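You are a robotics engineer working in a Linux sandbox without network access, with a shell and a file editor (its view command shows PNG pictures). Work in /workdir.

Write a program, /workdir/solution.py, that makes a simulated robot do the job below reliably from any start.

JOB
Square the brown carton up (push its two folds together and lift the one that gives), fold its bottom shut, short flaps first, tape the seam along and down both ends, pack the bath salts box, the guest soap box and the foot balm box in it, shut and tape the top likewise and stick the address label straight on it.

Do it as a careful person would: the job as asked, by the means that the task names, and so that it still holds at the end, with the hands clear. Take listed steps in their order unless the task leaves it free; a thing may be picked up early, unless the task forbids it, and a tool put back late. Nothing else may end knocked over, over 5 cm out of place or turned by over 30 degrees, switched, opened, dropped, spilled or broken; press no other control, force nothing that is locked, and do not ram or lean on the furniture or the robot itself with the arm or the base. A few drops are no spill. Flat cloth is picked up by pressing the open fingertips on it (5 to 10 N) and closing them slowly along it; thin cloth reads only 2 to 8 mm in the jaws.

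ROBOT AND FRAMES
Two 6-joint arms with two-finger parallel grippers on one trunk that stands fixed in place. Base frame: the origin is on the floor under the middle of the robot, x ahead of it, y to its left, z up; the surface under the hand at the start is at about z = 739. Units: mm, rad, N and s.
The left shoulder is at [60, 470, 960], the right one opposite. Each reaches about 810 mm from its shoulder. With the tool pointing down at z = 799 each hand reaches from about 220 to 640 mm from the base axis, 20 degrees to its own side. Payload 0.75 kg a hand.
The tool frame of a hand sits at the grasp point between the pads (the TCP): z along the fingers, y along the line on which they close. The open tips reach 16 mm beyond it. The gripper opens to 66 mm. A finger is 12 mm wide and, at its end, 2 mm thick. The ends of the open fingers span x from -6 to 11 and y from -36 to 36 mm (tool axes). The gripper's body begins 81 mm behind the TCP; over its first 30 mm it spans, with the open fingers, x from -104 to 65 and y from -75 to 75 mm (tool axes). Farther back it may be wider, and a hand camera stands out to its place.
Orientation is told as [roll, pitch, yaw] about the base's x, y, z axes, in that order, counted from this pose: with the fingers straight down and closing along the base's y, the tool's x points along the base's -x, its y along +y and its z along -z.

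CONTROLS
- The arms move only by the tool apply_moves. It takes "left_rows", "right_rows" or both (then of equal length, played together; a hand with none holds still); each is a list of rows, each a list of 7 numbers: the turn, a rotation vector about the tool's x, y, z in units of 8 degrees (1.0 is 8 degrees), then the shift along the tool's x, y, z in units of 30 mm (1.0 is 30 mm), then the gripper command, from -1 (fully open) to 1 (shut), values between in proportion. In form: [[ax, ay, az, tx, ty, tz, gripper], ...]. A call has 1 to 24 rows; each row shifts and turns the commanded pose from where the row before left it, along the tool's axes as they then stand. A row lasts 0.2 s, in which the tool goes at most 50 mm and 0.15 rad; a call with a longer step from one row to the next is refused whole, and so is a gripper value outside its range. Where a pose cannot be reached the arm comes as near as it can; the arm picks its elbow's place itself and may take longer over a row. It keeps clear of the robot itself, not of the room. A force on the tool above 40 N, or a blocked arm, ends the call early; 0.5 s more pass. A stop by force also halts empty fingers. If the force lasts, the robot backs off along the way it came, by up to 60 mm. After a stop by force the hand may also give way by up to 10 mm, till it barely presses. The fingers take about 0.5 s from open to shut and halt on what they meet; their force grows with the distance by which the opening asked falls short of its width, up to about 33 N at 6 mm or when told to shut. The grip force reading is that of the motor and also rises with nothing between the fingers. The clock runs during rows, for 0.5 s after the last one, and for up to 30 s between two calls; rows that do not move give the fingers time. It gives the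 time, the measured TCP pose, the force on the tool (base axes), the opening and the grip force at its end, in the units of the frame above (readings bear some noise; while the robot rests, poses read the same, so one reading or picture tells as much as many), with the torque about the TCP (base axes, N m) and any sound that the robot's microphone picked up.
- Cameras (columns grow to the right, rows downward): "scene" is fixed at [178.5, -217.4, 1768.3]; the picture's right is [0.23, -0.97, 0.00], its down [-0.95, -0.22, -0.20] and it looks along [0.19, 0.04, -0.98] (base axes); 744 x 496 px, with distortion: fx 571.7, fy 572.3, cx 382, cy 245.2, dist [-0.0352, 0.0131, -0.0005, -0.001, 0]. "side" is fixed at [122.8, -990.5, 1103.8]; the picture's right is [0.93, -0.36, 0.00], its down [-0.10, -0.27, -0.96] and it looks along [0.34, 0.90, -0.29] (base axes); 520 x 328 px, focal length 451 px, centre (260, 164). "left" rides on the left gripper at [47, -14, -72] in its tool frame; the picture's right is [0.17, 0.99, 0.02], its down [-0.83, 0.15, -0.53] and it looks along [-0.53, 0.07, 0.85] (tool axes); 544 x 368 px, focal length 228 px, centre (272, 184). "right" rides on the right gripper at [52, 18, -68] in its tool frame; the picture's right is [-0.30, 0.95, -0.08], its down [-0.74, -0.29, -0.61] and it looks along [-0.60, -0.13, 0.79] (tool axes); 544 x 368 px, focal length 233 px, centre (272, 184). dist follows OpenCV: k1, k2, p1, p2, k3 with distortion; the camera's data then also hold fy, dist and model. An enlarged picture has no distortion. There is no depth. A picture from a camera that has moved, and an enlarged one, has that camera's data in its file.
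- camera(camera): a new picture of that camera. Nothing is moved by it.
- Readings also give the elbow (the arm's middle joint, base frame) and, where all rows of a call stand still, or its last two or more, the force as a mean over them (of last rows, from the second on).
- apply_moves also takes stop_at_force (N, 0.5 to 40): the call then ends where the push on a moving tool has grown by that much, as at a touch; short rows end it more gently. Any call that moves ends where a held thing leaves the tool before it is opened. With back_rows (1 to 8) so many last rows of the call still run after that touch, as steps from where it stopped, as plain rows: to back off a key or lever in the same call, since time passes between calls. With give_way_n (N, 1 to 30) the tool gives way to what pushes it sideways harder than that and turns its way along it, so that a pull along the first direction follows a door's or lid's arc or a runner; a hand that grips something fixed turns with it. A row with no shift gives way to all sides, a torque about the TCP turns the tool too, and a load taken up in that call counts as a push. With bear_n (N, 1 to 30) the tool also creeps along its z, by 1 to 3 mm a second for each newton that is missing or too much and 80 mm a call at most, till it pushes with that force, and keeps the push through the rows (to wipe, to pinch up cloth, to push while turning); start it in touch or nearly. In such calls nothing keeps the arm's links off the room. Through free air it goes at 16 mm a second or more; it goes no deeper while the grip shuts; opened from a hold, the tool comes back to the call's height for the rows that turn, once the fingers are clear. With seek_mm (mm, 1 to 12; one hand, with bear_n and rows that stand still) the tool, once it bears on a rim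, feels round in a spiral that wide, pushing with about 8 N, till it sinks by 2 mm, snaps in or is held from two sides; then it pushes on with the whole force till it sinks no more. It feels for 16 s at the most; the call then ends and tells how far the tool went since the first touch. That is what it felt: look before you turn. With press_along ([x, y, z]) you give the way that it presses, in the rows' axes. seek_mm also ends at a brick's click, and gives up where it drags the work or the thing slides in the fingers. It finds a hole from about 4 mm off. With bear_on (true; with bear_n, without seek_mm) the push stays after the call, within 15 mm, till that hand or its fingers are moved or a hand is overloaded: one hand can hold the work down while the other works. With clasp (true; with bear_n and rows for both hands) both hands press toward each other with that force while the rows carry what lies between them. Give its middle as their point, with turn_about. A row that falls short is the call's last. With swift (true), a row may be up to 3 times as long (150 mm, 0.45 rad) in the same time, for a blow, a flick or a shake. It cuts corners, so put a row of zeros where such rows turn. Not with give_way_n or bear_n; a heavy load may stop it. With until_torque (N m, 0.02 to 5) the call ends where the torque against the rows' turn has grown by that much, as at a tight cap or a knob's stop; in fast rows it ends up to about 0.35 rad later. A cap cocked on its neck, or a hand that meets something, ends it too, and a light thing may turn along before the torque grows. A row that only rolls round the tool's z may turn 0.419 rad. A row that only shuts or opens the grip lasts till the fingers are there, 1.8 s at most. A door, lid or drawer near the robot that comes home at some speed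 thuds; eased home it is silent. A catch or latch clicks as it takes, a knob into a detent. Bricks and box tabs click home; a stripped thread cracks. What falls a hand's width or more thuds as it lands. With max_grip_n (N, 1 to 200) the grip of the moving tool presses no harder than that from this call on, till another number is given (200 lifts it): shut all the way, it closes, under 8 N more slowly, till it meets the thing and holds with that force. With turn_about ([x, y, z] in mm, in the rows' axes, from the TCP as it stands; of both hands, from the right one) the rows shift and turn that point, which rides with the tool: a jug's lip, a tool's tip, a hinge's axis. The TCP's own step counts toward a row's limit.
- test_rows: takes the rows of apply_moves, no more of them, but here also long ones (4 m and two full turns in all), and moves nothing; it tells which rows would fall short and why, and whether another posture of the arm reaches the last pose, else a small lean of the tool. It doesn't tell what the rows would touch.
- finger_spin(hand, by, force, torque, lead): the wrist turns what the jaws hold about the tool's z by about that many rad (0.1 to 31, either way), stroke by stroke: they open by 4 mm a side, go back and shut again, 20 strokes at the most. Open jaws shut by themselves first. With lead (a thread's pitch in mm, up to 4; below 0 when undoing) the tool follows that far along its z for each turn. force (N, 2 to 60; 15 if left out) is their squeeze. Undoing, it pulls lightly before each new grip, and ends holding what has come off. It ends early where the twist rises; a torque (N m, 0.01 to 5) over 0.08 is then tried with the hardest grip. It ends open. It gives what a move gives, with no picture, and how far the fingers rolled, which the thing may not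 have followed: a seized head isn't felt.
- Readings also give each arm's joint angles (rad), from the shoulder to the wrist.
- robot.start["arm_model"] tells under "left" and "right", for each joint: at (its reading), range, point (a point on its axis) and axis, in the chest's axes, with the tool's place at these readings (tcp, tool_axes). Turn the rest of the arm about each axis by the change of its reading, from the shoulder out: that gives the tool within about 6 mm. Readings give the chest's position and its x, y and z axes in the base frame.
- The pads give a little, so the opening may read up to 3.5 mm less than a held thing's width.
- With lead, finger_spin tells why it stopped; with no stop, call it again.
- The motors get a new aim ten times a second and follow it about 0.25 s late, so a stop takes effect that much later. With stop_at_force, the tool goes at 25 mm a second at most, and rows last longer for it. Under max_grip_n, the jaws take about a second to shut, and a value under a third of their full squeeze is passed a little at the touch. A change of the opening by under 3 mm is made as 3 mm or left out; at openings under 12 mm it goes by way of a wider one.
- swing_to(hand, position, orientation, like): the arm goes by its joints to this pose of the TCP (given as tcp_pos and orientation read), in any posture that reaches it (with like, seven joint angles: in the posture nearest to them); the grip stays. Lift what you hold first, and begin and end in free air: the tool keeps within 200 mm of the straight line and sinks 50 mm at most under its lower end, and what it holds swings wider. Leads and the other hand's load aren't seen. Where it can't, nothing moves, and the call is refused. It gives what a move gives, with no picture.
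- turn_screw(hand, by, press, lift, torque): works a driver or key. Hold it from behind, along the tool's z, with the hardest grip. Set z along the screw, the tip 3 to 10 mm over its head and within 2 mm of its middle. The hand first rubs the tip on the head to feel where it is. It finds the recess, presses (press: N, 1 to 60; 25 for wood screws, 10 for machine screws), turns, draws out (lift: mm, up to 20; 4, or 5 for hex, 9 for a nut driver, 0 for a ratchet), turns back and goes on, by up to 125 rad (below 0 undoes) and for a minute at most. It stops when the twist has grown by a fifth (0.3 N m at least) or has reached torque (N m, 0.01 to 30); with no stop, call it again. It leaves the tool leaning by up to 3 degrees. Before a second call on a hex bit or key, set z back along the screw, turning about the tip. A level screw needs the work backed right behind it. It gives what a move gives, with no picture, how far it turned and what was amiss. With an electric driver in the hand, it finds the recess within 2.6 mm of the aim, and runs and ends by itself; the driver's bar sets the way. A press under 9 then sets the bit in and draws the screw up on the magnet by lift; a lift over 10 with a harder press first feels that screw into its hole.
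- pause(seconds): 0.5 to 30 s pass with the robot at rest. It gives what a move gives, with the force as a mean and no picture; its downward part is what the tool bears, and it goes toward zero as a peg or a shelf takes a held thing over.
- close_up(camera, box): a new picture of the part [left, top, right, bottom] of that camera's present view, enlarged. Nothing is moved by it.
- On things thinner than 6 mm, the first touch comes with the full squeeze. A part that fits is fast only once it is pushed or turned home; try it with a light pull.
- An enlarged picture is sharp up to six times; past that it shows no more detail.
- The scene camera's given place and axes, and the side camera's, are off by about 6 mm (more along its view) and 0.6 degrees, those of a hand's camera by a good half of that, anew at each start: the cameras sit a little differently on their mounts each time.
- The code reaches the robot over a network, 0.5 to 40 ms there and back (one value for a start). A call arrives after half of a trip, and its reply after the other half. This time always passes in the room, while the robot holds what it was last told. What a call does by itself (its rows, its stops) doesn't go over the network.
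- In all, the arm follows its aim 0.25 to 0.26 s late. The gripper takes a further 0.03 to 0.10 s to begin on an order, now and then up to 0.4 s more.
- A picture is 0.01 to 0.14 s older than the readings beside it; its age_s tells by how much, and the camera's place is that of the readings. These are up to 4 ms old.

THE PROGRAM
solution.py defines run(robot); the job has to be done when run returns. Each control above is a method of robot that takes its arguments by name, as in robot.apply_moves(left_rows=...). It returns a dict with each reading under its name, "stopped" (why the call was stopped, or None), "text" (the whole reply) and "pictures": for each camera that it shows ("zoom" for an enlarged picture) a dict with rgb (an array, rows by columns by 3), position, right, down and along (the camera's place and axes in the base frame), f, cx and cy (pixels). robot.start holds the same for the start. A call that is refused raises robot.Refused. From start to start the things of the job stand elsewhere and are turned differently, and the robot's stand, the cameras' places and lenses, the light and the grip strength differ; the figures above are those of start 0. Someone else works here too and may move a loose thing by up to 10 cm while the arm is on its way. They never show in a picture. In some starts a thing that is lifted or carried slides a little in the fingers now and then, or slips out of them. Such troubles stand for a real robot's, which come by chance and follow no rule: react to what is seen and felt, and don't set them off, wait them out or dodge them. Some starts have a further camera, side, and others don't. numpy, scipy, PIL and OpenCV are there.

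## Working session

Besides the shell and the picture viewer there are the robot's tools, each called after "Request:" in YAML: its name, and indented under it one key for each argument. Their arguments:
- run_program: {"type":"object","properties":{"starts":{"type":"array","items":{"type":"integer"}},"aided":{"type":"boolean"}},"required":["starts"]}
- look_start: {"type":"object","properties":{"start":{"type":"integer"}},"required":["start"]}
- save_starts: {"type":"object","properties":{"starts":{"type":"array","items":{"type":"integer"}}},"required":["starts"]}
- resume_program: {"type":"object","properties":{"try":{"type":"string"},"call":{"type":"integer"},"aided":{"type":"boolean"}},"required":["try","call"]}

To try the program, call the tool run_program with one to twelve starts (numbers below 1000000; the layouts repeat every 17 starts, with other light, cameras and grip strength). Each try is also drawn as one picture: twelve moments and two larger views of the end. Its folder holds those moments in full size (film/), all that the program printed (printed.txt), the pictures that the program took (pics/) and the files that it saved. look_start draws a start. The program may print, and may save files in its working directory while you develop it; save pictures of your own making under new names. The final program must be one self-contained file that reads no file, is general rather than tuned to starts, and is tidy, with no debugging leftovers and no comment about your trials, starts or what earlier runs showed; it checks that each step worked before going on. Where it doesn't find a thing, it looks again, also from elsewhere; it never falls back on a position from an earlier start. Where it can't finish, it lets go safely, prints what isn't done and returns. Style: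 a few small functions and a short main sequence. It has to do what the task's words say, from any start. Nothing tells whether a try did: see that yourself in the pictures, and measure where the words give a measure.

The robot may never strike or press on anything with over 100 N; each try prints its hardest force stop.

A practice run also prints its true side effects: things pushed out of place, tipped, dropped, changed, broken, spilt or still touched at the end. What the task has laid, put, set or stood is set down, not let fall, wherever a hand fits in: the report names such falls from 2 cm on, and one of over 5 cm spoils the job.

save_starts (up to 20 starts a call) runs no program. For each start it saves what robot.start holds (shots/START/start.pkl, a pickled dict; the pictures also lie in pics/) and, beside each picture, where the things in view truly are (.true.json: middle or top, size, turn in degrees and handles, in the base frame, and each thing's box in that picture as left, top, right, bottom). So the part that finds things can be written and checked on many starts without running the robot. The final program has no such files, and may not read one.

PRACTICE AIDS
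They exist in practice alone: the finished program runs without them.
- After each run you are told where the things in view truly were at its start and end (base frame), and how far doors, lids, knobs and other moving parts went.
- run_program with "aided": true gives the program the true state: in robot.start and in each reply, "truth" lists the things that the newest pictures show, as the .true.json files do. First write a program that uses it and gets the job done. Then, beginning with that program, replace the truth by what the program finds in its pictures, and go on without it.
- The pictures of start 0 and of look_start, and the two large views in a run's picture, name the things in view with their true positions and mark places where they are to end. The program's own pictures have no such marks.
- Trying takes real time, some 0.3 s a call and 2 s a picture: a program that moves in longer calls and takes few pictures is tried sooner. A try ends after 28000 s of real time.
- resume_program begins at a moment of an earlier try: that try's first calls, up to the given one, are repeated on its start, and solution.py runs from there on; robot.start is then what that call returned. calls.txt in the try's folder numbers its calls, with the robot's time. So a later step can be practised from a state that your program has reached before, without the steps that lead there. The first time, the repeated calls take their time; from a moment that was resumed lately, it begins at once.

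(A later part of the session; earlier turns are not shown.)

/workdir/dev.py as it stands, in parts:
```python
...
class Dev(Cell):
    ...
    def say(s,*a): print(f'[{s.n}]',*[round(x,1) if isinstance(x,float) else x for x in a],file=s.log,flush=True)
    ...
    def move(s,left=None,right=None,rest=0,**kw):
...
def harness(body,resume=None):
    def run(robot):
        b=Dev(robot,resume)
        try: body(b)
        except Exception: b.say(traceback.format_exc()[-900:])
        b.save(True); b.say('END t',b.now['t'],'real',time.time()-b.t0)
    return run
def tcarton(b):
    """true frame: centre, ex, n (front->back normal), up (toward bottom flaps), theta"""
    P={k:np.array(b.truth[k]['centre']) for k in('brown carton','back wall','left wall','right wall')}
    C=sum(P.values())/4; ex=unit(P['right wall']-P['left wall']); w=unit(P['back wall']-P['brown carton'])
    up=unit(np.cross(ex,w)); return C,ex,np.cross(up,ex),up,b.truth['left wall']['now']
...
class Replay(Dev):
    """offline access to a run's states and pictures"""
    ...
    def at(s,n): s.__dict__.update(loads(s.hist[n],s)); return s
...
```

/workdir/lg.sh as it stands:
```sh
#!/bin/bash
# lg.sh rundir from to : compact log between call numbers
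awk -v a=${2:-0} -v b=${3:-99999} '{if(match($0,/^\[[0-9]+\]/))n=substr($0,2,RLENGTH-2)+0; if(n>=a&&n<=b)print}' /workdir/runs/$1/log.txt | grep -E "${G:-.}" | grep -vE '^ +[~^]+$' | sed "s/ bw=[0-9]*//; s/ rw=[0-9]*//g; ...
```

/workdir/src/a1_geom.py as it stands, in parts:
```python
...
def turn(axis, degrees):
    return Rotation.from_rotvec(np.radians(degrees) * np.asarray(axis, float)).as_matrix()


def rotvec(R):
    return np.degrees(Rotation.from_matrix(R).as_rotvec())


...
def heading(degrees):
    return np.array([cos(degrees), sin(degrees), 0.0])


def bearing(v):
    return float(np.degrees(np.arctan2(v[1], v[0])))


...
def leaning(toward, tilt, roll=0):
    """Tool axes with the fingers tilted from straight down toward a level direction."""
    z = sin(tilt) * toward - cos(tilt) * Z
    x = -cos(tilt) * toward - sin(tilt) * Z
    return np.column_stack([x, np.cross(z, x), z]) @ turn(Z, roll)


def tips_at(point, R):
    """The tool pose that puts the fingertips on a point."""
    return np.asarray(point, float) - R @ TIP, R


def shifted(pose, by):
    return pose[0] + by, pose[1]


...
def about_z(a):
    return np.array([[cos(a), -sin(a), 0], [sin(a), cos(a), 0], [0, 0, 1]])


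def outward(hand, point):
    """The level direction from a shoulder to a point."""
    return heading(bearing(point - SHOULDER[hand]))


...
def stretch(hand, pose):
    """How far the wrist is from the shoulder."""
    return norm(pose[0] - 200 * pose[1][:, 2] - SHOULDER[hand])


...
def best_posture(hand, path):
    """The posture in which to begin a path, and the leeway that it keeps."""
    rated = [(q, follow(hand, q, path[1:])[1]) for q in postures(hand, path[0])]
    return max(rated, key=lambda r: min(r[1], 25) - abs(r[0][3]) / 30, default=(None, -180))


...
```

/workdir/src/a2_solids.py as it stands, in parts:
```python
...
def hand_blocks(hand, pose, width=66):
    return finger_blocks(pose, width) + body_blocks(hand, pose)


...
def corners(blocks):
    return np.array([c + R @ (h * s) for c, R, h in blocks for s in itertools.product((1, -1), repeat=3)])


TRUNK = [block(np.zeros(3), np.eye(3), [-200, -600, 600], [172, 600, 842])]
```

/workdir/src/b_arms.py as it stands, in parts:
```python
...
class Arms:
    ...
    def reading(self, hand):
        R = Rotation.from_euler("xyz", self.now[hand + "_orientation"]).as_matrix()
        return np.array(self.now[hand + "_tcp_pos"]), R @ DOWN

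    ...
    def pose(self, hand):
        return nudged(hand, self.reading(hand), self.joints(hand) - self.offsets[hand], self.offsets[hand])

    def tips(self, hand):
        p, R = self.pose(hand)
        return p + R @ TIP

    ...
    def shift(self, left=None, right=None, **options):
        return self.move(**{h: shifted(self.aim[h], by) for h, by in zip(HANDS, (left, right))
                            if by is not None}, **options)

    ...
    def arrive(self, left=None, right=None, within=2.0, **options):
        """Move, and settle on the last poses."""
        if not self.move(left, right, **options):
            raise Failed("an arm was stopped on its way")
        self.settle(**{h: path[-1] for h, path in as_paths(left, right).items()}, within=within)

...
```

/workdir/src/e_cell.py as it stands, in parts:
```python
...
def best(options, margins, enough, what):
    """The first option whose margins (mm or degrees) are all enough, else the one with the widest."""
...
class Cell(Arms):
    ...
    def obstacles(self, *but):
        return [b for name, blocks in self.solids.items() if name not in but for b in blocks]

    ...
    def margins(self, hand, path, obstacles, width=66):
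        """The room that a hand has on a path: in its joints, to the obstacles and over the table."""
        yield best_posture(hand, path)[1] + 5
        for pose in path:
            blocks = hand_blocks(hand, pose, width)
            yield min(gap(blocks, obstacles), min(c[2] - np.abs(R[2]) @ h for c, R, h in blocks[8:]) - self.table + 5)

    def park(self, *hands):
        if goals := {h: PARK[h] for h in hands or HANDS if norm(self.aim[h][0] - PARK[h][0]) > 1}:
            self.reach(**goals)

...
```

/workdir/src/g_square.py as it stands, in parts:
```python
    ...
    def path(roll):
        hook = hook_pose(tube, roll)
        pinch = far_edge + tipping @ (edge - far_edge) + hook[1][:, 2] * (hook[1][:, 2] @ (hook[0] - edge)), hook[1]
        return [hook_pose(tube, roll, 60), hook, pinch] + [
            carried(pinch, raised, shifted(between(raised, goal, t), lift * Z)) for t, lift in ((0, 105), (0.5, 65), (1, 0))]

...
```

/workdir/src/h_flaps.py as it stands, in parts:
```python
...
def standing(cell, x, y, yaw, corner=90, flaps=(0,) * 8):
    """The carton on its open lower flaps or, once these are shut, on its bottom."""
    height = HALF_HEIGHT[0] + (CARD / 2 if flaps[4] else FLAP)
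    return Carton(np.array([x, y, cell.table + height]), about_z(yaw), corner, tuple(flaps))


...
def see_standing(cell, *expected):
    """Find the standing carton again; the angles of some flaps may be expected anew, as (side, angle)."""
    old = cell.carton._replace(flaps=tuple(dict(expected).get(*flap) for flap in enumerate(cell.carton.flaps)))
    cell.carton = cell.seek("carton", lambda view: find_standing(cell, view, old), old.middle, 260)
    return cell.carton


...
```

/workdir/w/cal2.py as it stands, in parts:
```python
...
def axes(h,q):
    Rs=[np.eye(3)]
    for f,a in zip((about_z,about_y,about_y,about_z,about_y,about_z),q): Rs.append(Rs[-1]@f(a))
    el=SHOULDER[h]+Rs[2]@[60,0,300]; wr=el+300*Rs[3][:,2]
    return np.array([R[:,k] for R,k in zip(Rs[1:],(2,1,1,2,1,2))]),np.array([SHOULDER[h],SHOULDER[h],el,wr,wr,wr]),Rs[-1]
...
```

```bash
cd /workdir
sed -i 's/\[172, 600, 842\]/[176, 600, 842]/' src/a2_solids.py
cat > src/j_flip.py <<'EOF'


# ---------------------------------------------------------------- turning the carton over

PIVOT, CLASP = -30, 6


def clasp_poses(middle, yaw, angle=0, off=0, roll=170):
    """Shut fingertips on both end walls, rolled along with the carton; the left ones rest while its own weight helps."""
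    reach = (LONG / 2 + CARD + 2 + off) * heading(yaw)
    return (tips_at(middle - reach, leaning(heading(yaw - 17), 72, np.interp(angle, [0, 50, 140, 180], [-70, -20, -20, 20]))),
            tips_at(middle + reach, leaning(heading(yaw + 164), 72, roll - angle)))


def turning_paths(old, new, roll):
    """Both hands' paths: in to the end walls, up, over, down and out."""
    a, b = old.at(0, 0, PIVOT), new.at(0, 0, -PIVOT)
    steps = [(a + 130 * Z, old.yaw, 0, 18), (a, old.yaw, 0, 12), (a, old.yaw, 0, 0)]
    steps += [(np.r_[b[:2], a[2] + 65], new.yaw, angle, 0) for angle in np.linspace(0, 180, 10)]
    steps += [(b, new.yaw, 180, 0), (b + 10 * Z, new.yaw, 180, 10), (b + 170 * Z, new.yaw, 180, 24)]
    return [list(path) for path in zip(*(clasp_poses(*step, roll) for step in steps))]


def turn_over(cell, place):
    old, new = see_standing(cell), standing(cell, *place, 90, (0,) * 4 + (90,) * 4)
    left, right = best((turning_paths(old, new, roll) for roll in (170, 150, 190, 130, 210)),
                       lambda paths: cell.margins("right", paths[1], cell.obstacles(), 0), 15, "turn the carton over")
    cell.reach(left, right, left_width=0, right_width=0)
    cell.arrive(left[1], right[1])
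    cell.move(left[2], right[2], speed=40)
    cell.push = {"left": CLASP * old.axes[:, 0], "right": -CLASP * old.axes[:, 0]}
    cell.trace = lambda i: [(np.array(T[1:4]) @ (cell.tips("left") - T[0]), np.array(T[1:4]) @ (cell.tips("right") - T[0]), bearing(T[1]), 57 * T[1][2], "roll", bearing([T[3][2], -T[3] @ new.axes[:, 1]])) for T in [tcarton(cell)]][0]  # DEV
    cell.move(left[2:-2], right[2:-2], speed=80)
    cell.push = {h: 0 * Z for h in HANDS}
    cell.move(left[-3:], right[-3:], speed=80)
    cell.carton = new
EOF
cat > w/t.py <<'EOF'
import sys; sys.path.insert(0,'/workdir')
from dev import *
for a in 0,10:
    L,R=clasp_poses(np.array([400,-170,835.]),-48,a); print(about_z(-48).T@-L[1][:,0],about_z(-48).T@-R[1][:,0])
for k in 0,1: print(about_z(-48).T@rotvec(clasp_poses(np.array([400,-170,835.]),-48,10)[k][1]@clasp_poses(np.array([400,-170,835.]),-48,0)[k][1].T))
EOF
python3 w/t.py
cat > solution.py <<'EOF'
import sys; sys.path.insert(0,'/workdir')
from dev import *
def body(b):
    b.quiet=1; b.solids['trunk']=TRUNK
    turn_over(b,(420,-170,-50)); b.park(); see_standing(b); b.say('== turned')
run=harness(body,('086_start5',208))
EOF
python3 dry.py
```

```text
[0.4 0.9 0.3] [ 0.3  0.1 -0.9]
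[0.4 0.8 0.5] [ 0.4  0.2 -0.9]
[ 9.1 -2.8 -3.1]
[ 9.1 -2.6  3.1]
t=24 calls=12  
```

Request:
resume_program:
  try: "086_start5"
  call: 208
  aided: true

```text
start 5: the program ran to its end; ended at 499 s after 28 calls; force stops 0; side effects: none; picture: runs/088_start5/film.png
truly, at the start (base frame, mm): brown carton middle [502.0, -165.0, 736.0], turned -89.0 degrees; bath salts box middle [459.0, 61.0, 754.0], turned 167.0 degrees; brown carton inside top [457.0, -166.0, 812.0], turned -89.0 degrees; guest soap box middle [629.0, 200.0, 749.0], turned -11.0 degrees; foot balm box middle [427.0, 206.0, 752.0], turned 76.0 degrees; address label middle [619.0, 83.0, 809.0], turned -106.0 degrees; brown carton left bottom flap middle [416.0, -132.0, 742.0], turned to 0.0 degrees (shut 90.0, open 0.0); brown carton front bottom flap middle [413.0, -167.0, 736.0], turned to 0.0 degrees (shut 90.0, open 0.0); brown carton left wall middle [501.0, -130.0, 742.0], turned to 2.0 degrees (shut 90.0, open 0.0); brown carton back bottom flap middle [417.0, -317.0, 745.0], turned to 0.0 degrees (shut 90.0, open 0.0); brown carton right bottom flap middle [421.0, -352.0, 738.0], turned to -0.0 degrees (shut 90.0, open 0.0); brown carton back wall middle [505.0, -315.0, 745.0], turned to 178.0 degrees (shut 90.0, open 0.0); label feeder middle [643.0, 76.0, 771.0], turned -106.0 degrees; brown carton left top flap middle [586.0, -128.0, 742.0], turned to 0.0 degrees (shut 90.0, open 0.0); brown carton front top flap middle [591.0, -163.0, 736.0], turned to 0.0 degrees (shut 90.0, open 0.0); brown carton right wall middle [506.0, -350.0, 738.0], turned to 2.0 degrees (shut 90.0, open 0.0)
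truly, at the end (base frame, mm): brown carton middle [323.0, -257.0, 860.0], turned -47.0 degrees; bath salts box middle [459.0, 61.0, 754.0], turned 167.0 degrees; brown carton inside top [380.0, -205.0, 905.0], turned -47.0 degrees; guest soap box middle [629.0, 200.0, 749.0], turned -11.0 degrees; foot balm box middle [427.0, 206.0, 752.0], turned 76.0 degrees; address label middle [619.0, 83.0, 809.0], turned -106.0 degrees; red tape gun middle [491.0, -563.0, 763.0], turned -48.0 degrees
truly, parts that move: brown carton left bottom flap turns from 90 (shut) to 0 (open) degrees: 0 at the start, 0 to 90.3 on the way, 90 at the end; brown carton front bottom flap turns from 90 (shut) to 0 (open) degrees: 0 at the start, 0 to 90.3 on the way, 90.3 at the end; brown carton left wall turns from 90 (shut) to 0 (open) degrees: 2 at the start, 2 to 87.6 on the way, 87.6 at the end; brown carton back bottom flap turns from 90 (shut) to 0 (open) degrees: 0 at the start, 0 to 90.3 on the way, 90.3 at the end; brown carton right bottom flap turns from 90 (shut) to 0 (open) degrees: -0 at the start, -0 to 91.5 on the way, 91.4 at the end; brown carton back wall turns from 90 (shut) to 0 (open) degrees: 178 at the start, 92.4 to 178 on the way, 92.4 at the end; brown carton left top flap turns from 90 (shut) to 0 (open) degrees: 0 at the start, 0 to 0 on the way, 0 at the end; brown carton front top flap turns from 90 (shut) to 0 (open) degrees: 0 at the start, 0 to 1.9 on the way, 1.1 at the end
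```

```bash
cd /workdir && ./lg.sh $(ls runs | tail -1)
```

```text
[209] seen 9 [365 -232 -47 62 90 90 90 90] [6] [382 -200 860]
[210] seen 3 [377 -201 -48 87 90 90 90 90] [79] [382 -200 860]
[211] STOP ["left hand out of reach approached as far as the arm can: row 16 (row 16: the arm can't take that pose from this posture; short by 22 mm and 052 rad)"]
[217] [-117 -1 -36] [113 -5 -34] -48 0 roll 0 | [321 -248 860 -48 90]
[218] [-115 52 29] [116 46 29] -50 0 roll 0 | [320 -248 860 -50 90]
[219] [-114 53 27] [116 49 32] -50 0 roll 0
[220] [-114 53 26] [116 49 30] -50 0 roll -0
[221] [-114 52 27] [116 50 31] -51 0 roll 0 | [318 -246 860 -51 90]
[222] [-114 52 28] [116 51 31] -51 0 roll 0
[223] [-114 52 28] [115 50 31] -51 0 roll 0
[224] [-114 53 28] [114 49 30] -50 0 roll 0
[225] [-114 54 28] [115 49 30] -50 0 roll 0 | [319 -248 860 -50 90]
[226] [-114 54 27] [116 49 31] -49 0 roll 0
[227] [-114 54 28] [116 49 31] -49 0 roll 0
[228] [-114 56 -32] [115 45 -47] -47 0 roll 0 ftf=2 | [323 -259 860 -47 90]
[232] seen 9 [347 -239 -47 73 -0 3 5 -34] [21] [381 -207 860] | [323 -257 860 -47 90]
[233] seen 9 [414 -174 -47 76 -0 4 -0 2] [28] [381 -207 860]
[235] seen 9 [738 -108 -14 59 0 0 -0 0] [1] [381 -207 860]
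[236] Traceback (most recent call last):
 File "/workdir/dev.py" line 78 in run
 try: body(b)
 File "solution.py" line 5 in body
 turn_over(b,(420,-170,-50)); b.park(); see_standing(b); b.say('== turned')
 File "/workdir/src/h_flaps.py" line 60 in see_standing
 cell.carton = cell.seek("carton" lambda view: find_standing(cell view old) old.middle 260)
 File "/workdir/src/e_cell.py" line 57 in seek
 self.reach(**{hand: tips_at([330 y 1080] DOWN)})
 File "/workdir/src/b_arms.py" line 138 in reach
 raise Failed("a place is out of reach")
dev.Failed: a place is out of reach
[236] END t 498 real 57
```

```bash
cd /workdir && cat > w/t.py <<'EOF'
import sys; sys.path.insert(0,'/workdir')
from dev import *
for d,ns in ('087_start5',(217,218,219,222,226)),('088_start5',(215,216,217,218,222)):
  r=Replay(d)
  for n in ns:
    r.at(n); A=r.carton.axes.T
    print(n,*[f"{h} sent-read {(A@(r.sent[h][0]-r.reading(h)[0])).round()} F {(A@r.now[h+'_force']).round()} n {np.degrees(r.pose(h)[1].T@A[0])[:2].round()}" for h in HANDS],r.unsure)
EOF
python3 w/t.py | sed 's/\.//g; s/  */ /g'; sed -n 209,217p runs/088_start5/calls.txt
```

```text
217 left sent-read [ 6 -2 9] F [-6 3 2] n [-15 18] right sent-read [-0 5 16] F [ 7 7 -4] n [-22 -0] set()
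218 left sent-read [14 14 15] F [-12 2 3] n [-15 18] right sent-read [-23 11 16] F [15 6 -5] n [-22 -0] set()
219 left sent-read [ 6 11 24] F [-2 -2 -4] n [-15 21] right sent-read [-29 8 23] F [12 4 -3] n [-22 3] set()
222 left sent-read [ 7 11 25] F [-4 -1 -4] n [-15 21] right sent-read [-28 3 4] F [11 -0 2] n [-28 2] set()
226 left sent-read [ 6 8 23] F [-1 -1 -4] n [-15 20] right sent-read [-26 6 8] F [ 2 -7 0] n [ 3 -2] set()
215 left sent-read [ 5 -2 9] F [-4 1 4] n [-22 -10] right sent-read [5 2 6] F [-5 -4 3] n [-19 12] set()
216 left sent-read [ 6 -1 9] F [-6 1 3] n [-22 -11] right sent-read [ 1 5 14] F [ 6 5 -3] n [-20 13] set()
217 left sent-read [13 14 16] F [-12 2 3] n [-21 -10] right sent-read [-23 10 14] F [13 4 -4] n [-20 12] set()
218 left sent-read [ 7 9 27] F [-1 -1 -4] n [-22 -10] right sent-read [-30 13 21] F [ 9 0 -3] n [-20 13] set()
222 left sent-read [ 8 6 30] F [-6 0 -4] n [-22 11] right sent-read [-30 9 16] F [ 8 -3 -1] n [-17 -17] set()
209 448.9 s close_up
210 450.8 s camera
211 455.5 s apply_moves
212 458.4 s apply_moves
213 459.1 s swing_to
214 460.9 s apply_moves
215 461.6 s apply_moves
216 462.5 s apply_moves
217 463.2 s apply_moves
```

```bash
cd /workdir && cat > solution.py <<'EOF'
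import sys; sys.path.insert(0,'/workdir')
from dev import *
def body(b):
    b.quiet=1; b.solids['trunk']=TRUNK; P=np.array([330,300,b.table]); o=outward('left',P); t=np.cross(Z,o)
    b.reach(tips_at(P+40*Z,leaning(o,0)),left_width=0)
    for w,ys in (0,(0,6,12,20)),(20,(0,6,14)):
      b.grip['left']=1-w/33
      for y in ys:
        out=[]
        for x in -30,-20,-10,0,10,20,30:
            R=leaning(o,0)@turn([y,-x,0],1); p=tips_at(P+w/2*sin(y)*Z,R)
            b.move([shifted(p,12*Z),shifted(p,-20*Z)],speed=80); a=b.tips('left'); b.shift(30*t,speed=60); d=(b.tips('left')-a)@t
            out.append(f'{np.degrees(-R[2,0]):.0f},{np.degrees(-R[2,1]):.0f}:{d:.0f}(z{a[2]-b.table:.1f})')
            b.move(shifted(b.pose('left'),12*Z))
        b.say(w,*out)
run=harness(body,('086_start5',208))
EOF
python3 dry.py
```

```text
t=113 calls=148 left foot balm -2 body:12 
```

Request:
resume_program:
  try: "086_start5"
  call: 208

```text
start 5: the program ran to its end; ended at 635 s after 148 calls; force stops 38, the hardest at 62 N; side effects: none; picture: runs/089_start5/film.png
truly, at the start (base frame, mm): brown carton middle [502.0, -165.0, 736.0], turned -89.0 degrees; bath salts box middle [459.0, 61.0, 754.0], turned 167.0 degrees; brown carton inside top [457.0, -166.0, 812.0], turned -89.0 degrees; guest soap box middle [629.0, 200.0, 749.0], turned -11.0 degrees; foot balm box middle [427.0, 206.0, 752.0], turned 76.0 degrees; address label middle [619.0, 83.0, 809.0], turned -106.0 degrees; brown carton left bottom flap middle [416.0, -132.0, 742.0], turned to 0.0 degrees (shut 90.0, open 0.0); brown carton front bottom flap middle [413.0, -167.0, 736.0], turned to 0.0 degrees (shut 90.0, open 0.0); brown carton left wall middle [501.0, -130.0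, 742.0], turned to 2.0 degrees (shut 90.0, open 0.0); brown carton back bottom flap middle [417.0, -317.0, 745.0], turned to 0.0 degrees (shut 90.0, open 0.0); brown carton right bottom flap middle [421.0, -352.0, 738.0], turned to -0.0 degrees (shut 90.0, open 0.0); brown carton back wall middle [505.0, -315.0, 745.0], turned to 178.0 degrees (shut 90.0, open 0.0); label feeder middle [643.0, 76.0, 771.0], turned -106.0 degrees; brown carton left top flap middle [586.0, -128.0, 742.0], turned to 0.0 degrees (shut 90.0, open 0.0); brown carton front top flap middle [591.0, -163.0, 736.0], turned to 0.0 degrees (shut 90.0, open 0.0); brown carton right wall middle [506.0, -350.0, 738.0], turned to 2.0 degrees (shut 90.0, open 0.0)
truly, at the end (base frame, mm): brown carton middle [323.0, -250.0, 860.0], turned -48.0 degrees; bath salts box middle [459.0, 61.0, 754.0], turned 167.0 degrees; brown carton inside top [380.0, -199.0, 905.0], turned -48.0 degrees; guest soap box middle [629.0, 200.0, 749.0], turned -11.0 degrees; foot balm box middle [427.0, 206.0, 752.0], turned 76.0 degrees; address label middle [619.0, 83.0, 809.0], turned -106.0 degrees; red tape gun middle [491.0, -563.0, 763.0], turned -48.0 degrees; label feeder middle [643.0, 76.0, 771.0], turned -106.0 degrees
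truly, parts that move: brown carton left bottom flap turns from 90 (shut) to 0 (open) degrees: 0 at the start, 0 to 0 on the way, 0 at the end; brown carton front bottom flap turns from 90 (shut) to 0 (open) degrees: 0 at the start, 0 to 0 on the way, 0 at the end; brown carton left wall turns from 90 (shut) to 0 (open) degrees: 2 at the start, 2 to 87.6 on the way, 87.6 at the end; brown carton back bottom flap turns from 90 (shut) to 0 (open) degrees: 0 at the start, 0 to 0 on the way, 0 at the end; brown carton right bottom flap turns from 90 (shut) to 0 (open) degrees: -0 at the start, -0 to -0 on the way, -0 at the end; brown carton back wall turns from 90 (shut) to 0 (open) degrees: 178 at the start, 178 to 178 on the way, 178 at the end; brown carton left top flap turns from 90 (shut) to 0 (open) degrees: 0 at the start, 0 to 0 on the way, 0 at the end; brown carton front top flap turns from 90 (shut) to 0 (open) degrees: 0 at the start, 0 to 0 on the way, 0 at the end
```

```bash
cd /workdir && cat runs/$(ls runs | tail -1)/log.txt
```

```text
[210] STOP ['stopped in row 9 (left hand): the force on the tool passed its limit at 48 N (the readings are from after the stop); the commanded pose is now the measured one']
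[213] STOP ['stopped in row 5 (left hand): the force on the tool passed its limit at 50 N (the readings are from after the stop); the commanded pose is now the measured one']
[216] STOP ['stopped in row 6 (left hand): the force on the tool passed its limit at 49 N (the readings are from after the stop); the commanded pose is now the measured one']
[219] STOP ['stopped in row 5 (left hand): the force on the tool passed its limit at 44 N (the readings are from after the stop); the commanded pose is now the measured one']
[222] STOP ['stopped in row 5 (left hand): the force on the tool passed its limit at 54 N (the readings are from after the stop); the commanded pose is now the measured one']
[225] STOP ['stopped in row 5 (left hand): the force on the tool passed its limit at 52 N (the readings are from after the stop); the commanded pose is now the measured one']
[228] STOP ["left hand out of reach, approached as far as the arm can: row 1 (row 1: the arm can't take that pose from this posture; short by 14.0 mm and 0.052 rad)"]
[230] 0 -29,-0:27(z4.2) -20,-0:29(z3.4) -10,-0:25(z2.3) -0,-0:29(z2.0) 10,-0:30(z3.4) 20,-0:28(z4.3) 29,-0:26(z19.8)
[231] STOP ["left hand out of reach, approached as far as the arm can: row 1 (row 1: the arm can't take that pose from this posture; short by 7.0 mm and 0.105 rad)"]
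[234] STOP ['stopped in row 12 (left hand): the force on the tool passed its limit at 45 N (the readings are from after the stop); the commanded pose is now the measured one']
[237] STOP ['stopped in row 6 (left hand): the force on the tool passed its limit at 62 N (the readings are from after the stop); the commanded pose is now the measured one']
[240] STOP ['stopped in row 5 (left hand): the force on the tool passed its limit at 40 N (the readings are from after the stop); the commanded pose is now the measured one']
[243] STOP ['stopped in row 5 (left hand): the force on the tool passed its limit at 50 N (the readings are from after the stop); the commanded pose is now the measured one']
[246] STOP ['stopped in row 5 (left hand): the force on the tool passed its limit at 55 N (the readings are from after the stop); the commanded pose is now the measured one']
[249] STOP ['stopped in row 5 (left hand): the force on the tool passed its limit at 49 N (the readings are from after the stop); the commanded pose is now the measured one']
[251] 0 -29,6:28(z35.8) -20,6:30(z3.3) -10,6:28(z2.4) -0,6:27(z2.1) 10,6:27(z3.2) 20,6:29(z4.8) 29,6:9(z4.5)
[252] STOP ['stopped in row 15 (left hand): the force on the tool passed its limit at 44 N (the readings are from after the stop); the commanded pose is now the measured one']
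[255] STOP ['stopped in row 5 (left hand): the force on the tool passed its limit at 47 N (the readings are from after the stop); the commanded pose is now the measured one']
[258] STOP ['stopped in row 5 (left hand): the force on the tool passed its limit at 50 N (the readings are from after the stop); the commanded pose is now the measured one']
[261] STOP ['stopped in row 5 (left hand): the force on the tool passed its limit at 57 N (the readings are from after the stop); the commanded pose is now the measured one']
[264] STOP ['stopped in row 6 (left hand): the force on the tool passed its limit at 50 N (the readings are from after the stop); the commanded pose is now the measured one']
[267] STOP ['stopped in row 5 (left hand): the force on the tool passed its limit at 50 N (the readings are from after the stop); the commanded pose is now the measured one']
[270] STOP ['stopped in row 6 (left hand): the force on the tool passed its limit at 50 N (the readings are from after the stop); the commanded pose is now the measured one']
[272] 0 -28,11:29(z4.3) -19,12:28(z3.2) -10,12:27(z2.7) -0,12:29(z2.0) 10,12:28(z3.5) 19,12:30(z4.8) 28,11:29(z5.6)
[273] STOP ['stopped in row 15 (left hand): the force on the tool passed its limit at 44 N (the readings are from after the stop); the commanded pose is now the measured one']
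[276] STOP ['stopped in row 5 (left hand): the force on the tool passed its limit at 45 N (the readings are from after the stop); the commanded pose is now the measured one']
[279] STOP ['stopped in row 5 (left hand): the force on the tool passed its limit at 55 N (the readings are from after the stop); the commanded pose is now the measured one']
[282] STOP ['stopped in row 5 (left hand): the force on the tool passed its limit at 59 N (the readings are from after the stop); the commanded pose is now the measured one']
[285] STOP ['stopped in row 5 (left hand): the force on the tool passed its limit at 50 N (the readings are from after the stop); the commanded pose is now the measured one']
[288] STOP ['stopped in row 6 (left hand): the force on the tool passed its limit at 50 N (the readings are from after the stop); the commanded pose is now the measured one']
[291] STOP ['stopped in row 6 (left hand): the force on the tool passed its limit at 49 N (the readings are from after the stop); the commanded pose is now the measured one']
[293] 0 -28,19:29(z4.3) -19,19:29(z3.5) -10,19:30(z2.9) -0,20:29(z2.4) 10,19:28(z3.5) 19,19:30(z4.9) 28,19:27(z5.9)
[294] STOP ['left hand out of reach, approached as far as the arm can: row 11 (row 11: joint 4, 6 at its end (1 is at the shoulder); short by 4.0 mm and 0.087 rad)']
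[297] STOP ['left hand out of reach, approached as far as the arm can: row 1 (row 1: joint 4, 6 at its end (1 is at the shoulder); short by 8.0 mm and 0.035 rad)']
[300] STOP ['left hand out of reach, approached as far as the arm can: row 3 (row 3: joint 4, 6 at its end (1 is at the shoulder); short by 9.0 mm and 0.052 rad)']
[303] STOP ['left hand out of reach, approached as far as the arm can: row 3 (row 3: joint 4, 6 at its end (1 is at the shoulder); short by 7.0 mm and 0.035 rad)']
[306] STOP ['left hand out of reach, approached as far as the arm can: row 3 (row 3: joint 4, 6 at its end (1 is at the shoulder); short by 11.0 mm and 0.035 rad)']
[309] STOP ['left hand out of reach, approached as far as the arm can: row 5 (row 5: joint 6 at its end (1 is at the shoulder); short by 5.0 mm and 0.0 rad)']
[310] STOP ['left hand out of reach, approached as far as the arm can: row 1 (row 1: joint 6 at its end (1 is at the shoulder); short by 8.0 mm and 0.0 rad)']
[311] STOP ["left hand out of reach, approached as far as the arm can: row 1 (row 1: the arm can't take that pose from this posture; short by 8.0 mm and 0.0 rad)"]
[312] STOP ['left hand out of reach, approached as far as the arm can: row 1 (row 1: joint 6 at its end (1 is at the shoulder); short by 3.0 mm and 0.052 rad)']
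[313] STOP ['left hand out of reach, approached as far as the arm can: row 1 (row 1: joint 6 at its end (1 is at the shoulder); short by 8.0 mm and 0.0 rad)']
[314] STOP ["left hand out of reach, approached as far as the arm can: row 1 (row 1: the arm can't take that pose from this posture; short by 7.0 mm and 0.0 rad)"]
[314] 20 -29,-0:27(z16.7) -20,-0:26(z28.7) -10,-0:27(z23.9) -0,-0:27(z24.8) 10,-0:28(z30.2) 20,-0:1(z13.5) 29,-0:0(z15.0)
[315] STOP ["left hand out of reach, approached as far as the arm can: row 1 (row 1: the arm can't take that pose from this posture; short by 3.0 mm and 0.087 rad)"]
[317] STOP ["left hand out of reach, approached as far as the arm can: row 1 (row 1: the arm can't take that pose from this posture; short by 17.0 mm and 0.017 rad)"]
[318] STOP ['left hand out of reach, approached as far as the arm can: row 2 (row 2: joint 4, 6 at its end (1 is at the shoulder); short by 4.0 mm and 0.07 rad)']
[321] STOP ['stopped in row 9 (left hand): the force on the tool passed its limit at 56 N (the readings are from after the stop); the commanded pose is now the measured one']
[324] STOP ['stopped in row 5 (left hand): the force on the tool passed its limit at 59 N (the readings are from after the stop); the commanded pose is now the measured one']
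[327] STOP ['stopped in row 5 (left hand): the force on the tool passed its limit at 50 N (the readings are from after the stop); the commanded pose is now the measured one']
[330] STOP ['stopped in row 5 (left hand): the force on the tool passed its limit at 49 N (the readings are from after the stop); the commanded pose is now the measured one']
[333] STOP ['stopped in row 5 (left hand): the force on the tool passed its limit at 49 N (the readings are from after the stop); the commanded pose is now the measured one']
[335] 20 -29,6:31(z25.3) -20,6:27(z29.9) -10,6:29(z3.7) -0,6:28(z3.1) 10,6:28(z4.4) 20,6:29(z5.9) 29,6:30(z6.4)
[336] STOP ['stopped in row 15 (left hand): the force on the tool passed its limit at 42 N (the readings are from after the stop); the commanded pose is now the measured one']
[339] STOP ['stopped in row 5 (left hand): the force on the tool passed its limit at 47 N (the readings are from after the stop); the commanded pose is now the measured one']
[342] STOP ['stopped in row 5 (left hand): the force on the tool passed its limit at 56 N (the readings are from after the stop); the commanded pose is now the measured one']
[345] STOP ['stopped in row 5 (left hand): the force on the tool passed its limit at 54 N (the readings are from after the stop); the commanded pose is now the measured one']
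[348] STOP ['stopped in row 5 (left hand): the force on the tool passed its limit at 59 N (the readings are from after the stop); the commanded pose is now the measured one']
[351] STOP ['stopped in row 5 (left hand): the force on the tool passed its limit at 48 N (the readings are from after the stop); the commanded pose is now the measured one']
[354] STOP ['stopped in row 5 (left hand): the force on the tool passed its limit at 40 N (the readings are from after the stop); the commanded pose is now the measured one']
[356] 20 -28,13:29(z6.8) -19,14:29(z6.2) -10,14:29(z5.3) -0,14:28(z4.7) 10,14:29(z6.2) 19,14:29(z7.2) 28,13:28(z8.0)
[356] END t 634.7 real 135.3
```

```bash
cd /workdir; cat > solution.py <<'EOF'
import sys; sys.path.insert(0,'/workdir')
from dev import *
def body(b):
    b.quiet=1; b.solids['trunk']=TRUNK; P=np.array([530,-400,b.table]); o=outward('right',P); t=np.cross(Z,o)
    b.reach(right=tips_at(P+40*Z,leaning(o,0)),right_width=0)
    for w,ys in (0,(0,8,18)),(20,(0,8,18)):
      b.grip['right']=1-w/33
      for y in ys:
        out=[]
        for x in -20,-10,0,10,20:
            R=leaning(o,0)@turn([y,-x,0],1); p=tips_at(P+w/2*sin(y)*Z,R)
            b.move(right=shifted(p,12*Z)); b.move(right=shifted(p,-14*Z),speed=40); a=b.tips('right'); F=b.now['right_force'][2]; b.shift(right=40*t,speed=60); d=(b.tips('right')-a)@t
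            out.append(f'{np.degrees(-R[2,0]):.0f},{np.degrees(-R[2,1]):.0f}:{d:.0f}(F{F:.0f})')
            b.move(right=shifted(b.pose('right'),12*Z))
        b.say('=',w,*out)
run=harness(body,('086_start5',208))
EOF
python3 dry.py
```

```text
t=74 calls=121  
```

Request:
resume_program:
  try: "086_start5"
  call: 208

```text
start 5: the program ran to its end; ended at 594 s after 121 calls; force stops 8, the hardest at 42 N; side effects: none; picture: runs/090_start5/film.png
truly, at the start (base frame, mm): brown carton middle [502.0, -165.0, 736.0], turned -89.0 degrees; bath salts box middle [459.0, 61.0, 754.0], turned 167.0 degrees; brown carton inside top [457.0, -166.0, 812.0], turned -89.0 degrees; guest soap box middle [629.0, 200.0, 749.0], turned -11.0 degrees; foot balm box middle [427.0, 206.0, 752.0], turned 76.0 degrees; address label middle [619.0, 83.0, 809.0], turned -106.0 degrees; brown carton left bottom flap middle [416.0, -132.0, 742.0], turned to 0.0 degrees (shut 90.0, open 0.0); brown carton front bottom flap middle [413.0, -167.0, 736.0], turned to 0.0 degrees (shut 90.0, open 0.0); brown carton left wall middle [501.0, -130.0, 742.0], turned to 2.0 degrees (shut 90.0, open 0.0); brown carton back bottom flap middle [417.0, -317.0, 745.0], turned to 0.0 degrees (shut 90.0, open 0.0); brown carton right bottom flap middle [421.0, -352.0, 738.0], turned to -0.0 degrees (shut 90.0, open 0.0); brown carton back wall middle [505.0, -315.0, 745.0], turned to 178.0 degrees (shut 90.0, open 0.0); label feeder middle [643.0, 76.0, 771.0], turned -106.0 degrees; brown carton left top flap middle [586.0, -128.0, 742.0], turned to 0.0 degrees (shut 90.0, open 0.0); brown carton front top flap middle [591.0, -163.0, 736.0], turned to 0.0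 degrees (shut 90.0, open 0.0); brown carton right wall middle [506.0, -350.0, 738.0], turned to 2.0 degrees (shut 90.0, open 0.0)
truly, at the end (base frame, mm): brown carton middle [318.0, -239.0, 860.0], turned -47.0 degrees; bath salts box middle [459.0, 61.0, 754.0], turned 167.0 degrees; brown carton inside top [374.0, -186.0, 905.0], turned -47.0 degrees; guest soap box middle [629.0, 200.0, 749.0], turned -11.0 degrees; foot balm box middle [427.0, 206.0, 752.0], turned 76.0 degrees; address label middle [619.0, 83.0, 809.0], turned -106.0 degrees; brown carton right top flap middle [452.0, -271.0, 775.0], turned to -0.0 degrees (shut 90.0, open 0.0); brown carton right wall middle [453.0, -270.0, 860.0], turned to 87.6 degrees (shut 90.0, open 0.0); brown carton right bottom flap middle [428.0, -242.0, 906.0], turned to 91.4 degrees (shut 90.0, open 0.0); red tape gun middle [491.0, -563.0, 763.0], turned -48.0 degrees; brown carton front top flap middle [319.0, -238.0, 771.0], turned to 1.3 degrees (shut 90.0, open 0.0); brown carton back wall middle [435.0, -138.0, 860.0], turned to 92.4 degrees (shut 90.0, open 0.0); brown carton back bottom flap middle [407.0, -164.0, 911.0], turned to 90.3 degrees (shut 90.0, open 0.0); brown carton front bottom flap middle [346.0, -213.0, 911.0], turned to 90.3 degrees (shut 90.0, open 0.0); brown carton left bottom flap middle [325.0, -135.0, 907.0], turned to 90.2 degrees (shut 90.0, open 0.0); carton leaflet middle [850.0, -217.0, 866.0], turned -98.0 degrees
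truly, parts that move: brown carton left bottom flap turns from 90 (shut) to 0 (open) degrees: 0 at the start, 0 to 90.3 on the way, 90.2 at the end; brown carton front bottom flap turns from 90 (shut) to 0 (open) degrees: 0 at the start, 0 to 90.3 on the way, 90.3 at the end; brown carton left wall turns from 90 (shut) to 0 (open) degrees: 2 at the start, 2 to 2 on the way, 2 at the end; brown carton back bottom flap turns from 90 (shut) to 0 (open) degrees: 0 at the start, 0 to 90.3 on the way, 90.3 at the end; brown carton right bottom flap turns from 90 (shut) to 0 (open) degrees: -0 at the start, -0 to 91.5 on the way, 91.4 at the end; brown carton back wall turns from 90 (shut) to 0 (open) degrees: 178 at the start, 92.4 to 178 on the way, 92.4 at the end; brown carton left top flap turns from 90 (shut) to 0 (open) degrees: 0 at the start, 0 to 0 on the way, 0 at the end; brown carton front top flap turns from 90 (shut) to 0 (open) degrees: 0 at the start, 0 to 1.5 on the way, 1.3 at the end
```

```bash
cd /workdir && G== ./lg.sh $(ls runs | tail -1)
```

```text
[229] = 0 -20,-0:1(F28) -10,-0:1(F30) -0,-0:41(F4) 10,-0:0(F30) 20,-0:38(F3)
[249] = 0 -20,8:2(F24) -10,8:2(F25) -0,8:1(F25) 10,8:1(F27) 20,8:0(F30)
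[269] = 0 -19,17:1(F27) -10,18:1(F24) -0,18:1(F26) 10,18:1(F31) 19,17:40(F5)
[289] = 20 -20,-0:1(F26) -10,-0:2(F23) -0,-0:1(F26) 10,-0:2(F28) 20,-0:37(F5)
[309] = 20 -20,8:2(F22) -10,8:2(F25) -0,8:2(F24) 10,8:1(F28) 20,8:1(F30)
[329] = 20 -19,17:2(F27) -10,18:2(F22) -0,18:1(F25) 10,18:1(F26) 19,17:39(F6)
```

```bash
cd /workdir && cat > solution.py <<'EOF'
import sys; sys.path.insert(0,'/workdir')
from dev import *
def body(b):
    b.quiet=1; b.solids['trunk']=TRUNK; first=1
    for k,rolls in (1,range(170,-130,-40)),(0.5,range(-110,171,40)),(0.15,range(170,-130,-70)):
      for i,roll in enumerate(rolls):
        T=tcarton(b) if b.truth else (b.carton.middle,*b.carton.axes.T); yaw=bearing(T[1]); m=T[0]-20*Z
        def P(off): 
            r=(115.6+off)*heading(yaw); kl=max(k,.6)
            return tips_at(m-r,leaning(heading(yaw-17*kl),90-18*kl,-80+15*i)),tips_at(m+r,leaning(heading(yaw+180-16*k),90-18*k,roll))
        if first: b.reach(*[[shifted(p,100*Z),p] for p in P(14)],left_width=0,right_width=0); first=0
        b.arrive(*P(10)); b.move(*P(0),speed=40); b.push={'left':6*T[1],'right':-6*T[1]}; b.move(*P(0),rest=1)
        b.move(*[shifted(p,16*Z) for p in P(0)],speed=60)
        if b.truth:
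            U=tcarton(b); b.say('=',*[f"{np.degrees(b.pose(h)[1].T@T[1]*-s)[:2].round()} {(U[0]+s*115*U[1]-T[0])[2]:.0f}/{b.tips(h)[2]-m[2]:.0f}" for h,s in (('left',-1),('right',1))])
        b.move(*P(0),speed=60); b.push={h:0*Z for h in HANDS}; b.move(*P(10),speed=60)
run=harness(body,('086_start5',208))
EOF
python3 dry.py
```

```text
t=90 calls=212 right j6 -67 body:12; right j6 -66 body:13; right j6 -67 body:16; left trunk 5 body:12; right j2 -11 body:12; left trunk 15 body:16; right j2 -4 body:13; right j2 -9 body:16 
```

```bash
cd /workdir && sed -i 's/(1,range(170,-130,-40)),(0.5,range(-110,171,40)),(0.15,range(170,-130,-70))/(1,range(250,-31,-40)),(0.5,range(-30,251,40)),(0.25,range(250,-31,-70))/; s/m=T\[0\]-20\*Z/m=T[0]+15*Z/' solution.py; python3 dry.py
```

```text
t=89 calls=212 right j2 -2 body:12; right j2 -1 body:16 
```

Request:
resume_program:
  try: "086_start5"
  call: 208
  aided: true

```text
start 5: the program ran to its end; ended at 608 s after 150 calls; force stops 0; side effects: none; picture: runs/091_start5/film.png
truly, at the start (base frame, mm): brown carton middle [502.0, -165.0, 736.0], turned -89.0 degrees; bath salts box middle [459.0, 61.0, 754.0], turned 167.0 degrees; brown carton inside top [457.0, -166.0, 812.0], turned -89.0 degrees; guest soap box middle [629.0, 200.0, 749.0], turned -11.0 degrees; foot balm box middle [427.0, 206.0, 752.0], turned 76.0 degrees; address label middle [619.0, 83.0, 809.0], turned -106.0 degrees; brown carton left bottom flap middle [416.0, -132.0, 742.0], turned to 0.0 degrees (shut 90.0, open 0.0); brown carton front bottom flap middle [413.0, -167.0, 736.0], turned to 0.0 degrees (shut 90.0, open 0.0); brown carton left wall middle [501.0, -130.0, 742.0], turned to 2.0 degrees (shut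 90.0, open 0.0); brown carton back bottom flap middle [417.0, -317.0, 745.0], turned to 0.0 degrees (shut 90.0, open 0.0); brown carton right bottom flap middle [421.0, -352.0, 738.0], turned to -0.0 degrees (shut 90.0, open 0.0); brown carton back wall middle [505.0, -315.0, 745.0], turned to 178.0 degrees (shut 90.0, open 0.0); label feeder middle [643.0, 76.0, 771.0], turned -106.0 degrees; brown carton left top flap middle [586.0, -128.0, 742.0], turned to 0.0 degrees (shut 90.0, open 0.0); brown carton front top flap middle [591.0, -163.0, 736.0], turned to 0.0 degrees (shut 90.0, open 0.0); brown carton right wall middle [506.0, -350.0, 738.0], turned to 2.0 degrees (shut 90.0, open 0.0)
truly, at the end (base frame, mm): brown carton middle [328.0, -217.0, 860.0], turned -60.0 degrees; bath salts box middle [459.0, 61.0, 754.0], turned 167.0 degrees; brown carton inside top [394.0, -178.0, 905.0], turned -60.0 degrees; guest soap box middle [629.0, 200.0, 749.0], turned -11.0 degrees; foot balm box middle [427.0, 206.0, 752.0], turned 76.0 degrees; address label middle [619.0, 83.0, 809.0], turned -106.0 degrees; brown carton left wall middle [340.0, -84.0, 860.0], turned to 87.6 degrees (shut 90.0, open 0.0); brown carton right wall middle [452.0, -278.0, 860.0], turned to 87.6 degrees (shut 90.0, open 0.0); brown carton left bottom flap middle [358.0, -118.0, 907.0], turned to 89.9 degrees (shut 90.0, open 0.0); brown carton right bottom flap middle [434.0, -244.0, 906.0], turned to 91.4 degrees (shut 90.0, open 0.0); brown carton right top flap middle [452.0, -278.0, 775.0], turned to -0.0 degrees (shut 90.0, open 0.0); brown carton front bottom flap middle [361.0, -198.0, 911.0], turned to 90.2 degrees (shut 90.0, open 0.0); brown carton back bottom flap middle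 [431.0, -164.0, 911.0], turned to 90.2 degrees (shut 90.0, open 0.0); brown carton back wall middle [464.0, -145.0, 860.0], turned to 92.4 degrees (shut 90.0, open 0.0); brown carton front top flap middle [328.0, -216.0, 771.0], turned to 0.8 degrees (shut 90.0, open 0.0); red tape gun middle [491.0, -563.0, 763.0], turned -48.0 degrees
truly, parts that move: brown carton left bottom flap turns from 90 (shut) to 0 (open) degrees: 0 at the start, 0 to 90.3 on the way, 89.9 at the end; brown carton front bottom flap turns from 90 (shut) to 0 (open) degrees: 0 at the start, 0 to 90.3 on the way, 90.2 at the end; brown carton left wall turns from 90 (shut) to 0 (open) degrees: 2 at the start, 2 to 87.6 on the way, 87.6 at the end; brown carton back bottom flap turns from 90 (shut) to 0 (open) degrees: 0 at the start, 0 to 90.3 on the way, 90.2 at the end; brown carton right bottom flap turns from 90 (shut) to 0 (open) degrees: -0 at the start, -0 to 91.5 on the way, 91.4 at the end; brown carton back wall turns from 90 (shut) to 0 (open) degrees: 178 at the start, 92.4 to 178 on the way, 92.4 at the end; brown carton left top flap turns from 90 (shut) to 0 (open) degrees: 0 at the start, 0 to 0 on the way, 0 at the end; brown carton front top flap turns from 90 (shut) to 0 (open) degrees: 0 at the start, 0 to 1.8 on the way, 0.8 at the end
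```

```bash
cd /workdir && G== ./lg.sh $(ls runs | tail -1) | tr -d .
```

```text
[216] = [-19 -14] 0/14 [-8 -21] 0/13
[223] = [-22 -8] 0/12 [7 -22] 0/15
[230] = [-24 -3] 0/12 [19 -13] 0/15
[237] = [-24 4] 0/12 [23 3] 0/17
[245] = [-22 10] 0/11 [15 18] 0/16
[251] = [-19 15] 0/10 [1 23] 0/15
[258] = [-14 20] 0/13 [-14 18] 0/13
[265] = [-9 22] 0/11 [-23 5] 0/14
[272] = [-11 -9] 12/10 [-12 1] 15/15
[279] = [-14 -6] 13/12 [-8 9] 16/13
[286] = [-15 -2] 14/12 [-0 12] 16/14
[293] = [-15 2] 12/10 [7 9] 16/14
[300] = [-14 6] 13/11 [12 2] 16/13
[307] = [-12 9] 14/11 [11 -5] 16/15
[313] = [-9 12] 13/11 [5 -11] 17/15
[320] = [-6 14] 15/14 [-3 -11] 17/15
[327] = [-12 -9] 15/13 [-1 -6] 17/16
[334] = [-14 -6] 11/10 [5 -3] 16/15
[340] = [-14 -2] 15/13 [5 4] 15/13
[349] = [-15 2] 13/11 [-2 6] 16/14
[356] = [-14 6] 15/14 [-6 -0] 15/13
```

```bash
cd /workdir; cat > w/t.py <<'EOF'
import sys; sys.path.insert(0,'/workdir')
from dev import *
def pose(h,m,yaw,side,roll,off):
    w=heading(yaw+180*(h=='right')); 
    return tips_at(m-(115.6+off)*w,leaning(heading(bearing(w)-13*sin(side)),90-13*cos(side),roll))
def marg(h,p):
    B=hand_blocks(h,p,0); q,l=best_posture(h,[p])
    if q is None: return -99,'far'
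    return min((l*2,'j%d'%(1+np.argmin(np.minimum(q-LIMITS[:,0],LIMITS[:,1]-q))) if l!=abs(q[4])-12 else 'sg'),(gap(B,TRUNK)-15,'tr'),(corners(B)[:,2].min()-738-5,'tb'),(590-stretch(h,p),'st'))
for h,rolls in ('left',((-70,-100,-130,-160),(0,20,40))),('right',((150,180,210),(-30,0,30))):
  for piv in -12,-22,-30:
    for k,cs in enumerate([[(400,-170,-48),(425,-175,-43),(385,-195,-48)],[(400,-170,-48),(420,-170,-52),(410,-170,-60)]]):
        out=[]
        for c in cs:
            m=np.array([c[0],c[1],738+(127+piv,52.4-piv)[k]])
            out.append(' '.join('%.0f%s/%d'%max((*marg(h,pose(h,m,c[2],s,r,8)),s) for s in (0,30,60,90)) for r in rolls[k]))
        print(h,piv,'start' if k==0 else 'end  ',' | '.join(out))
EOF
python3 w/t.py
```

```text
left -12 start -7tr/0 3tr/0 -8tr/30 -11tr/0 | -5tr/0 6tr/0 -7tr/0 -8tr/0 | -12tr/0 -3tr/30 -16tr/30 -16tr/30
left -12 end   -24tr/90 -32tr/90 -36tr/90 | 7tb/60 1tb/60 -1tr/60 | 14tb/30 9tr/0 10tb/30
left -22 start -17tr/0 -6tr/0 -15tr/30 -20tr/0 | -15tr/0 -3tr/0 -14tr/30 -18tr/0 | -21tr/0 -11tr/0 -22tr/30 -25tr/0
left -22 end   -23tr/90 -29tr/60 -34tr/60 | 11tr/60 9tr/60 0tb/90 | 24tb/30 18tb/30 20tb/30
left -30 start -21tr/60 -14tr/0 -20tr/30 -24tr/60 | -20tr/60 -11tr/0 -19tr/30 -22tr/60 | -29tr/0 -19tr/0 -29tr/30 -32tr/0
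left -30 end   -22tr/90 -27tr/60 -30tr/60 | 15tr/90 12tr/60 4tr/90 | 27tr/30 26tb/30 28tb/30
right -12 start 17j2/30 17j2/30 18j2/30 | -7j2/60 -7j2/60 -6j2/60 | 22tb/30 19tb/30 22tb/30
right -12 end   5j2/30 5j2/60 4j2/30 | 5j2/30 5j2/60 4j2/30 | 11tb/0 17tb/0 11tb/0
right -22 start 12tb/30 9tb/30 12tb/30 | -10j2/60 -10j2/60 -9j2/60 | 15j2/0 13tb/0 16tb/0
right -22 end   8j2/60 8j2/60 7j2/60 | 8j2/60 8j2/60 7j2/60 | 15j6/0 24tb/30 20j2/0
right -30 start 5j2/0 5j2/0 6j2/0 | -13j2/60 -12j2/60 -11j2/60 | 8tb/0 5tb/0 8tb/0
right -30 end   11j2/60 10j2/60 10j2/60 | 11j2/60 10j2/60 10j2/60 | 16j6/0 27j2/30 27tb/30
```

```bash
cd /workdir && cat > w/t.py <<'EOF'
import sys,json; sys.path.insert(0,'/workdir')
from dev import *
C=[];S={}
for k in range(34):
    s=pickle.load(open(f'/workdir/shots/{k}/start.pkl','rb'))
    for h in HANDS:
        R=Rotation.from_euler('xyz',s[h+'_orientation']).as_matrix()@DOWN; C.append(R.T@(np.array(s['pictures'][h]['position'])-s[h+'_tcp_pos']))
    if k<17:
        for f in glob.glob(f'/workdir/shots/{k}/**/*.true.json',recursive=True):
            d=json.load(open(f))
            for t in (d if isinstance(d,list) else d['things']):
                if t['name'].endswith('box') or t['name']=='address label': S.setdefault(k,{})[t['name'][:4]]=t
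C=np.array(C); print(C[::2].min(0),C[::2].max(0),C[1::2].min(0),C[1::2].max(0))
for k,d in S.items(): print(k,*[np.round(d[n]['size']).astype(int) for n in('bath','gues','foot') if n in d],'label',np.round(d['addr']['centre'][:2]).astype(int),d['addr']['yaw'])
EOF
python3 w/t.py
```

```text
[ 46.4 -21.2 -74.2] [ 57.5  -8.  -67.4] [ 43.9   6.9 -73.7] [ 56.5  20.1 -67.9]
0 [102  48  37] [74 48 28] [69 37 33] label [499  56] -52.0
1 [103  49  37] [75 49 28] [70 37 34] label [554 130] -88.0
2 [116  55  42] [84 55 32] [79 42 38] label [580  77] -99.0
3 [116  55  42] [85 55 32] [79 42 38] label [525 125] -76.0
4 [119  56  43] [86 56 32] [81 43 39] label [503  50] -100.0
5 [111  53  40] [81 53 30] [76 40 36] label [619  83] -106.0
6 [106  50  39] [77 50 29] [72 39 35] label [653 134] -60.0
7 [105  50  38] [76 50 29] [71 38 34] label [550  89] -101.0
8 [105  50  38] [76 50 29] [72 38 34] label [503 329] -91.0
9 [104  49  38] [75 49 28] [71 38 34] label [652  77] -110.0
10 [107  50  39] [78 50 29] [73 39 35] label [553 -10] -91.0
11 [109  51  39] [79 51 30] [74 39 36] label [570 -74] -67.0
12 [105  50  38] [76 50 29] [71 38 34] label [581 201] -95.0
13 [109  51  40] [79 51 30] [74 40 36] label [632 103] -123.0
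14 [105  49  38] [76 49 29] [71 38 34] label [527  10] -55.0
15 [110  52  40] [80 52 30] [75 40 36] label [618  88] -108.0
16 [104  49  38] [75 49 28] [71 38 34] label [586  53] -78.0
```

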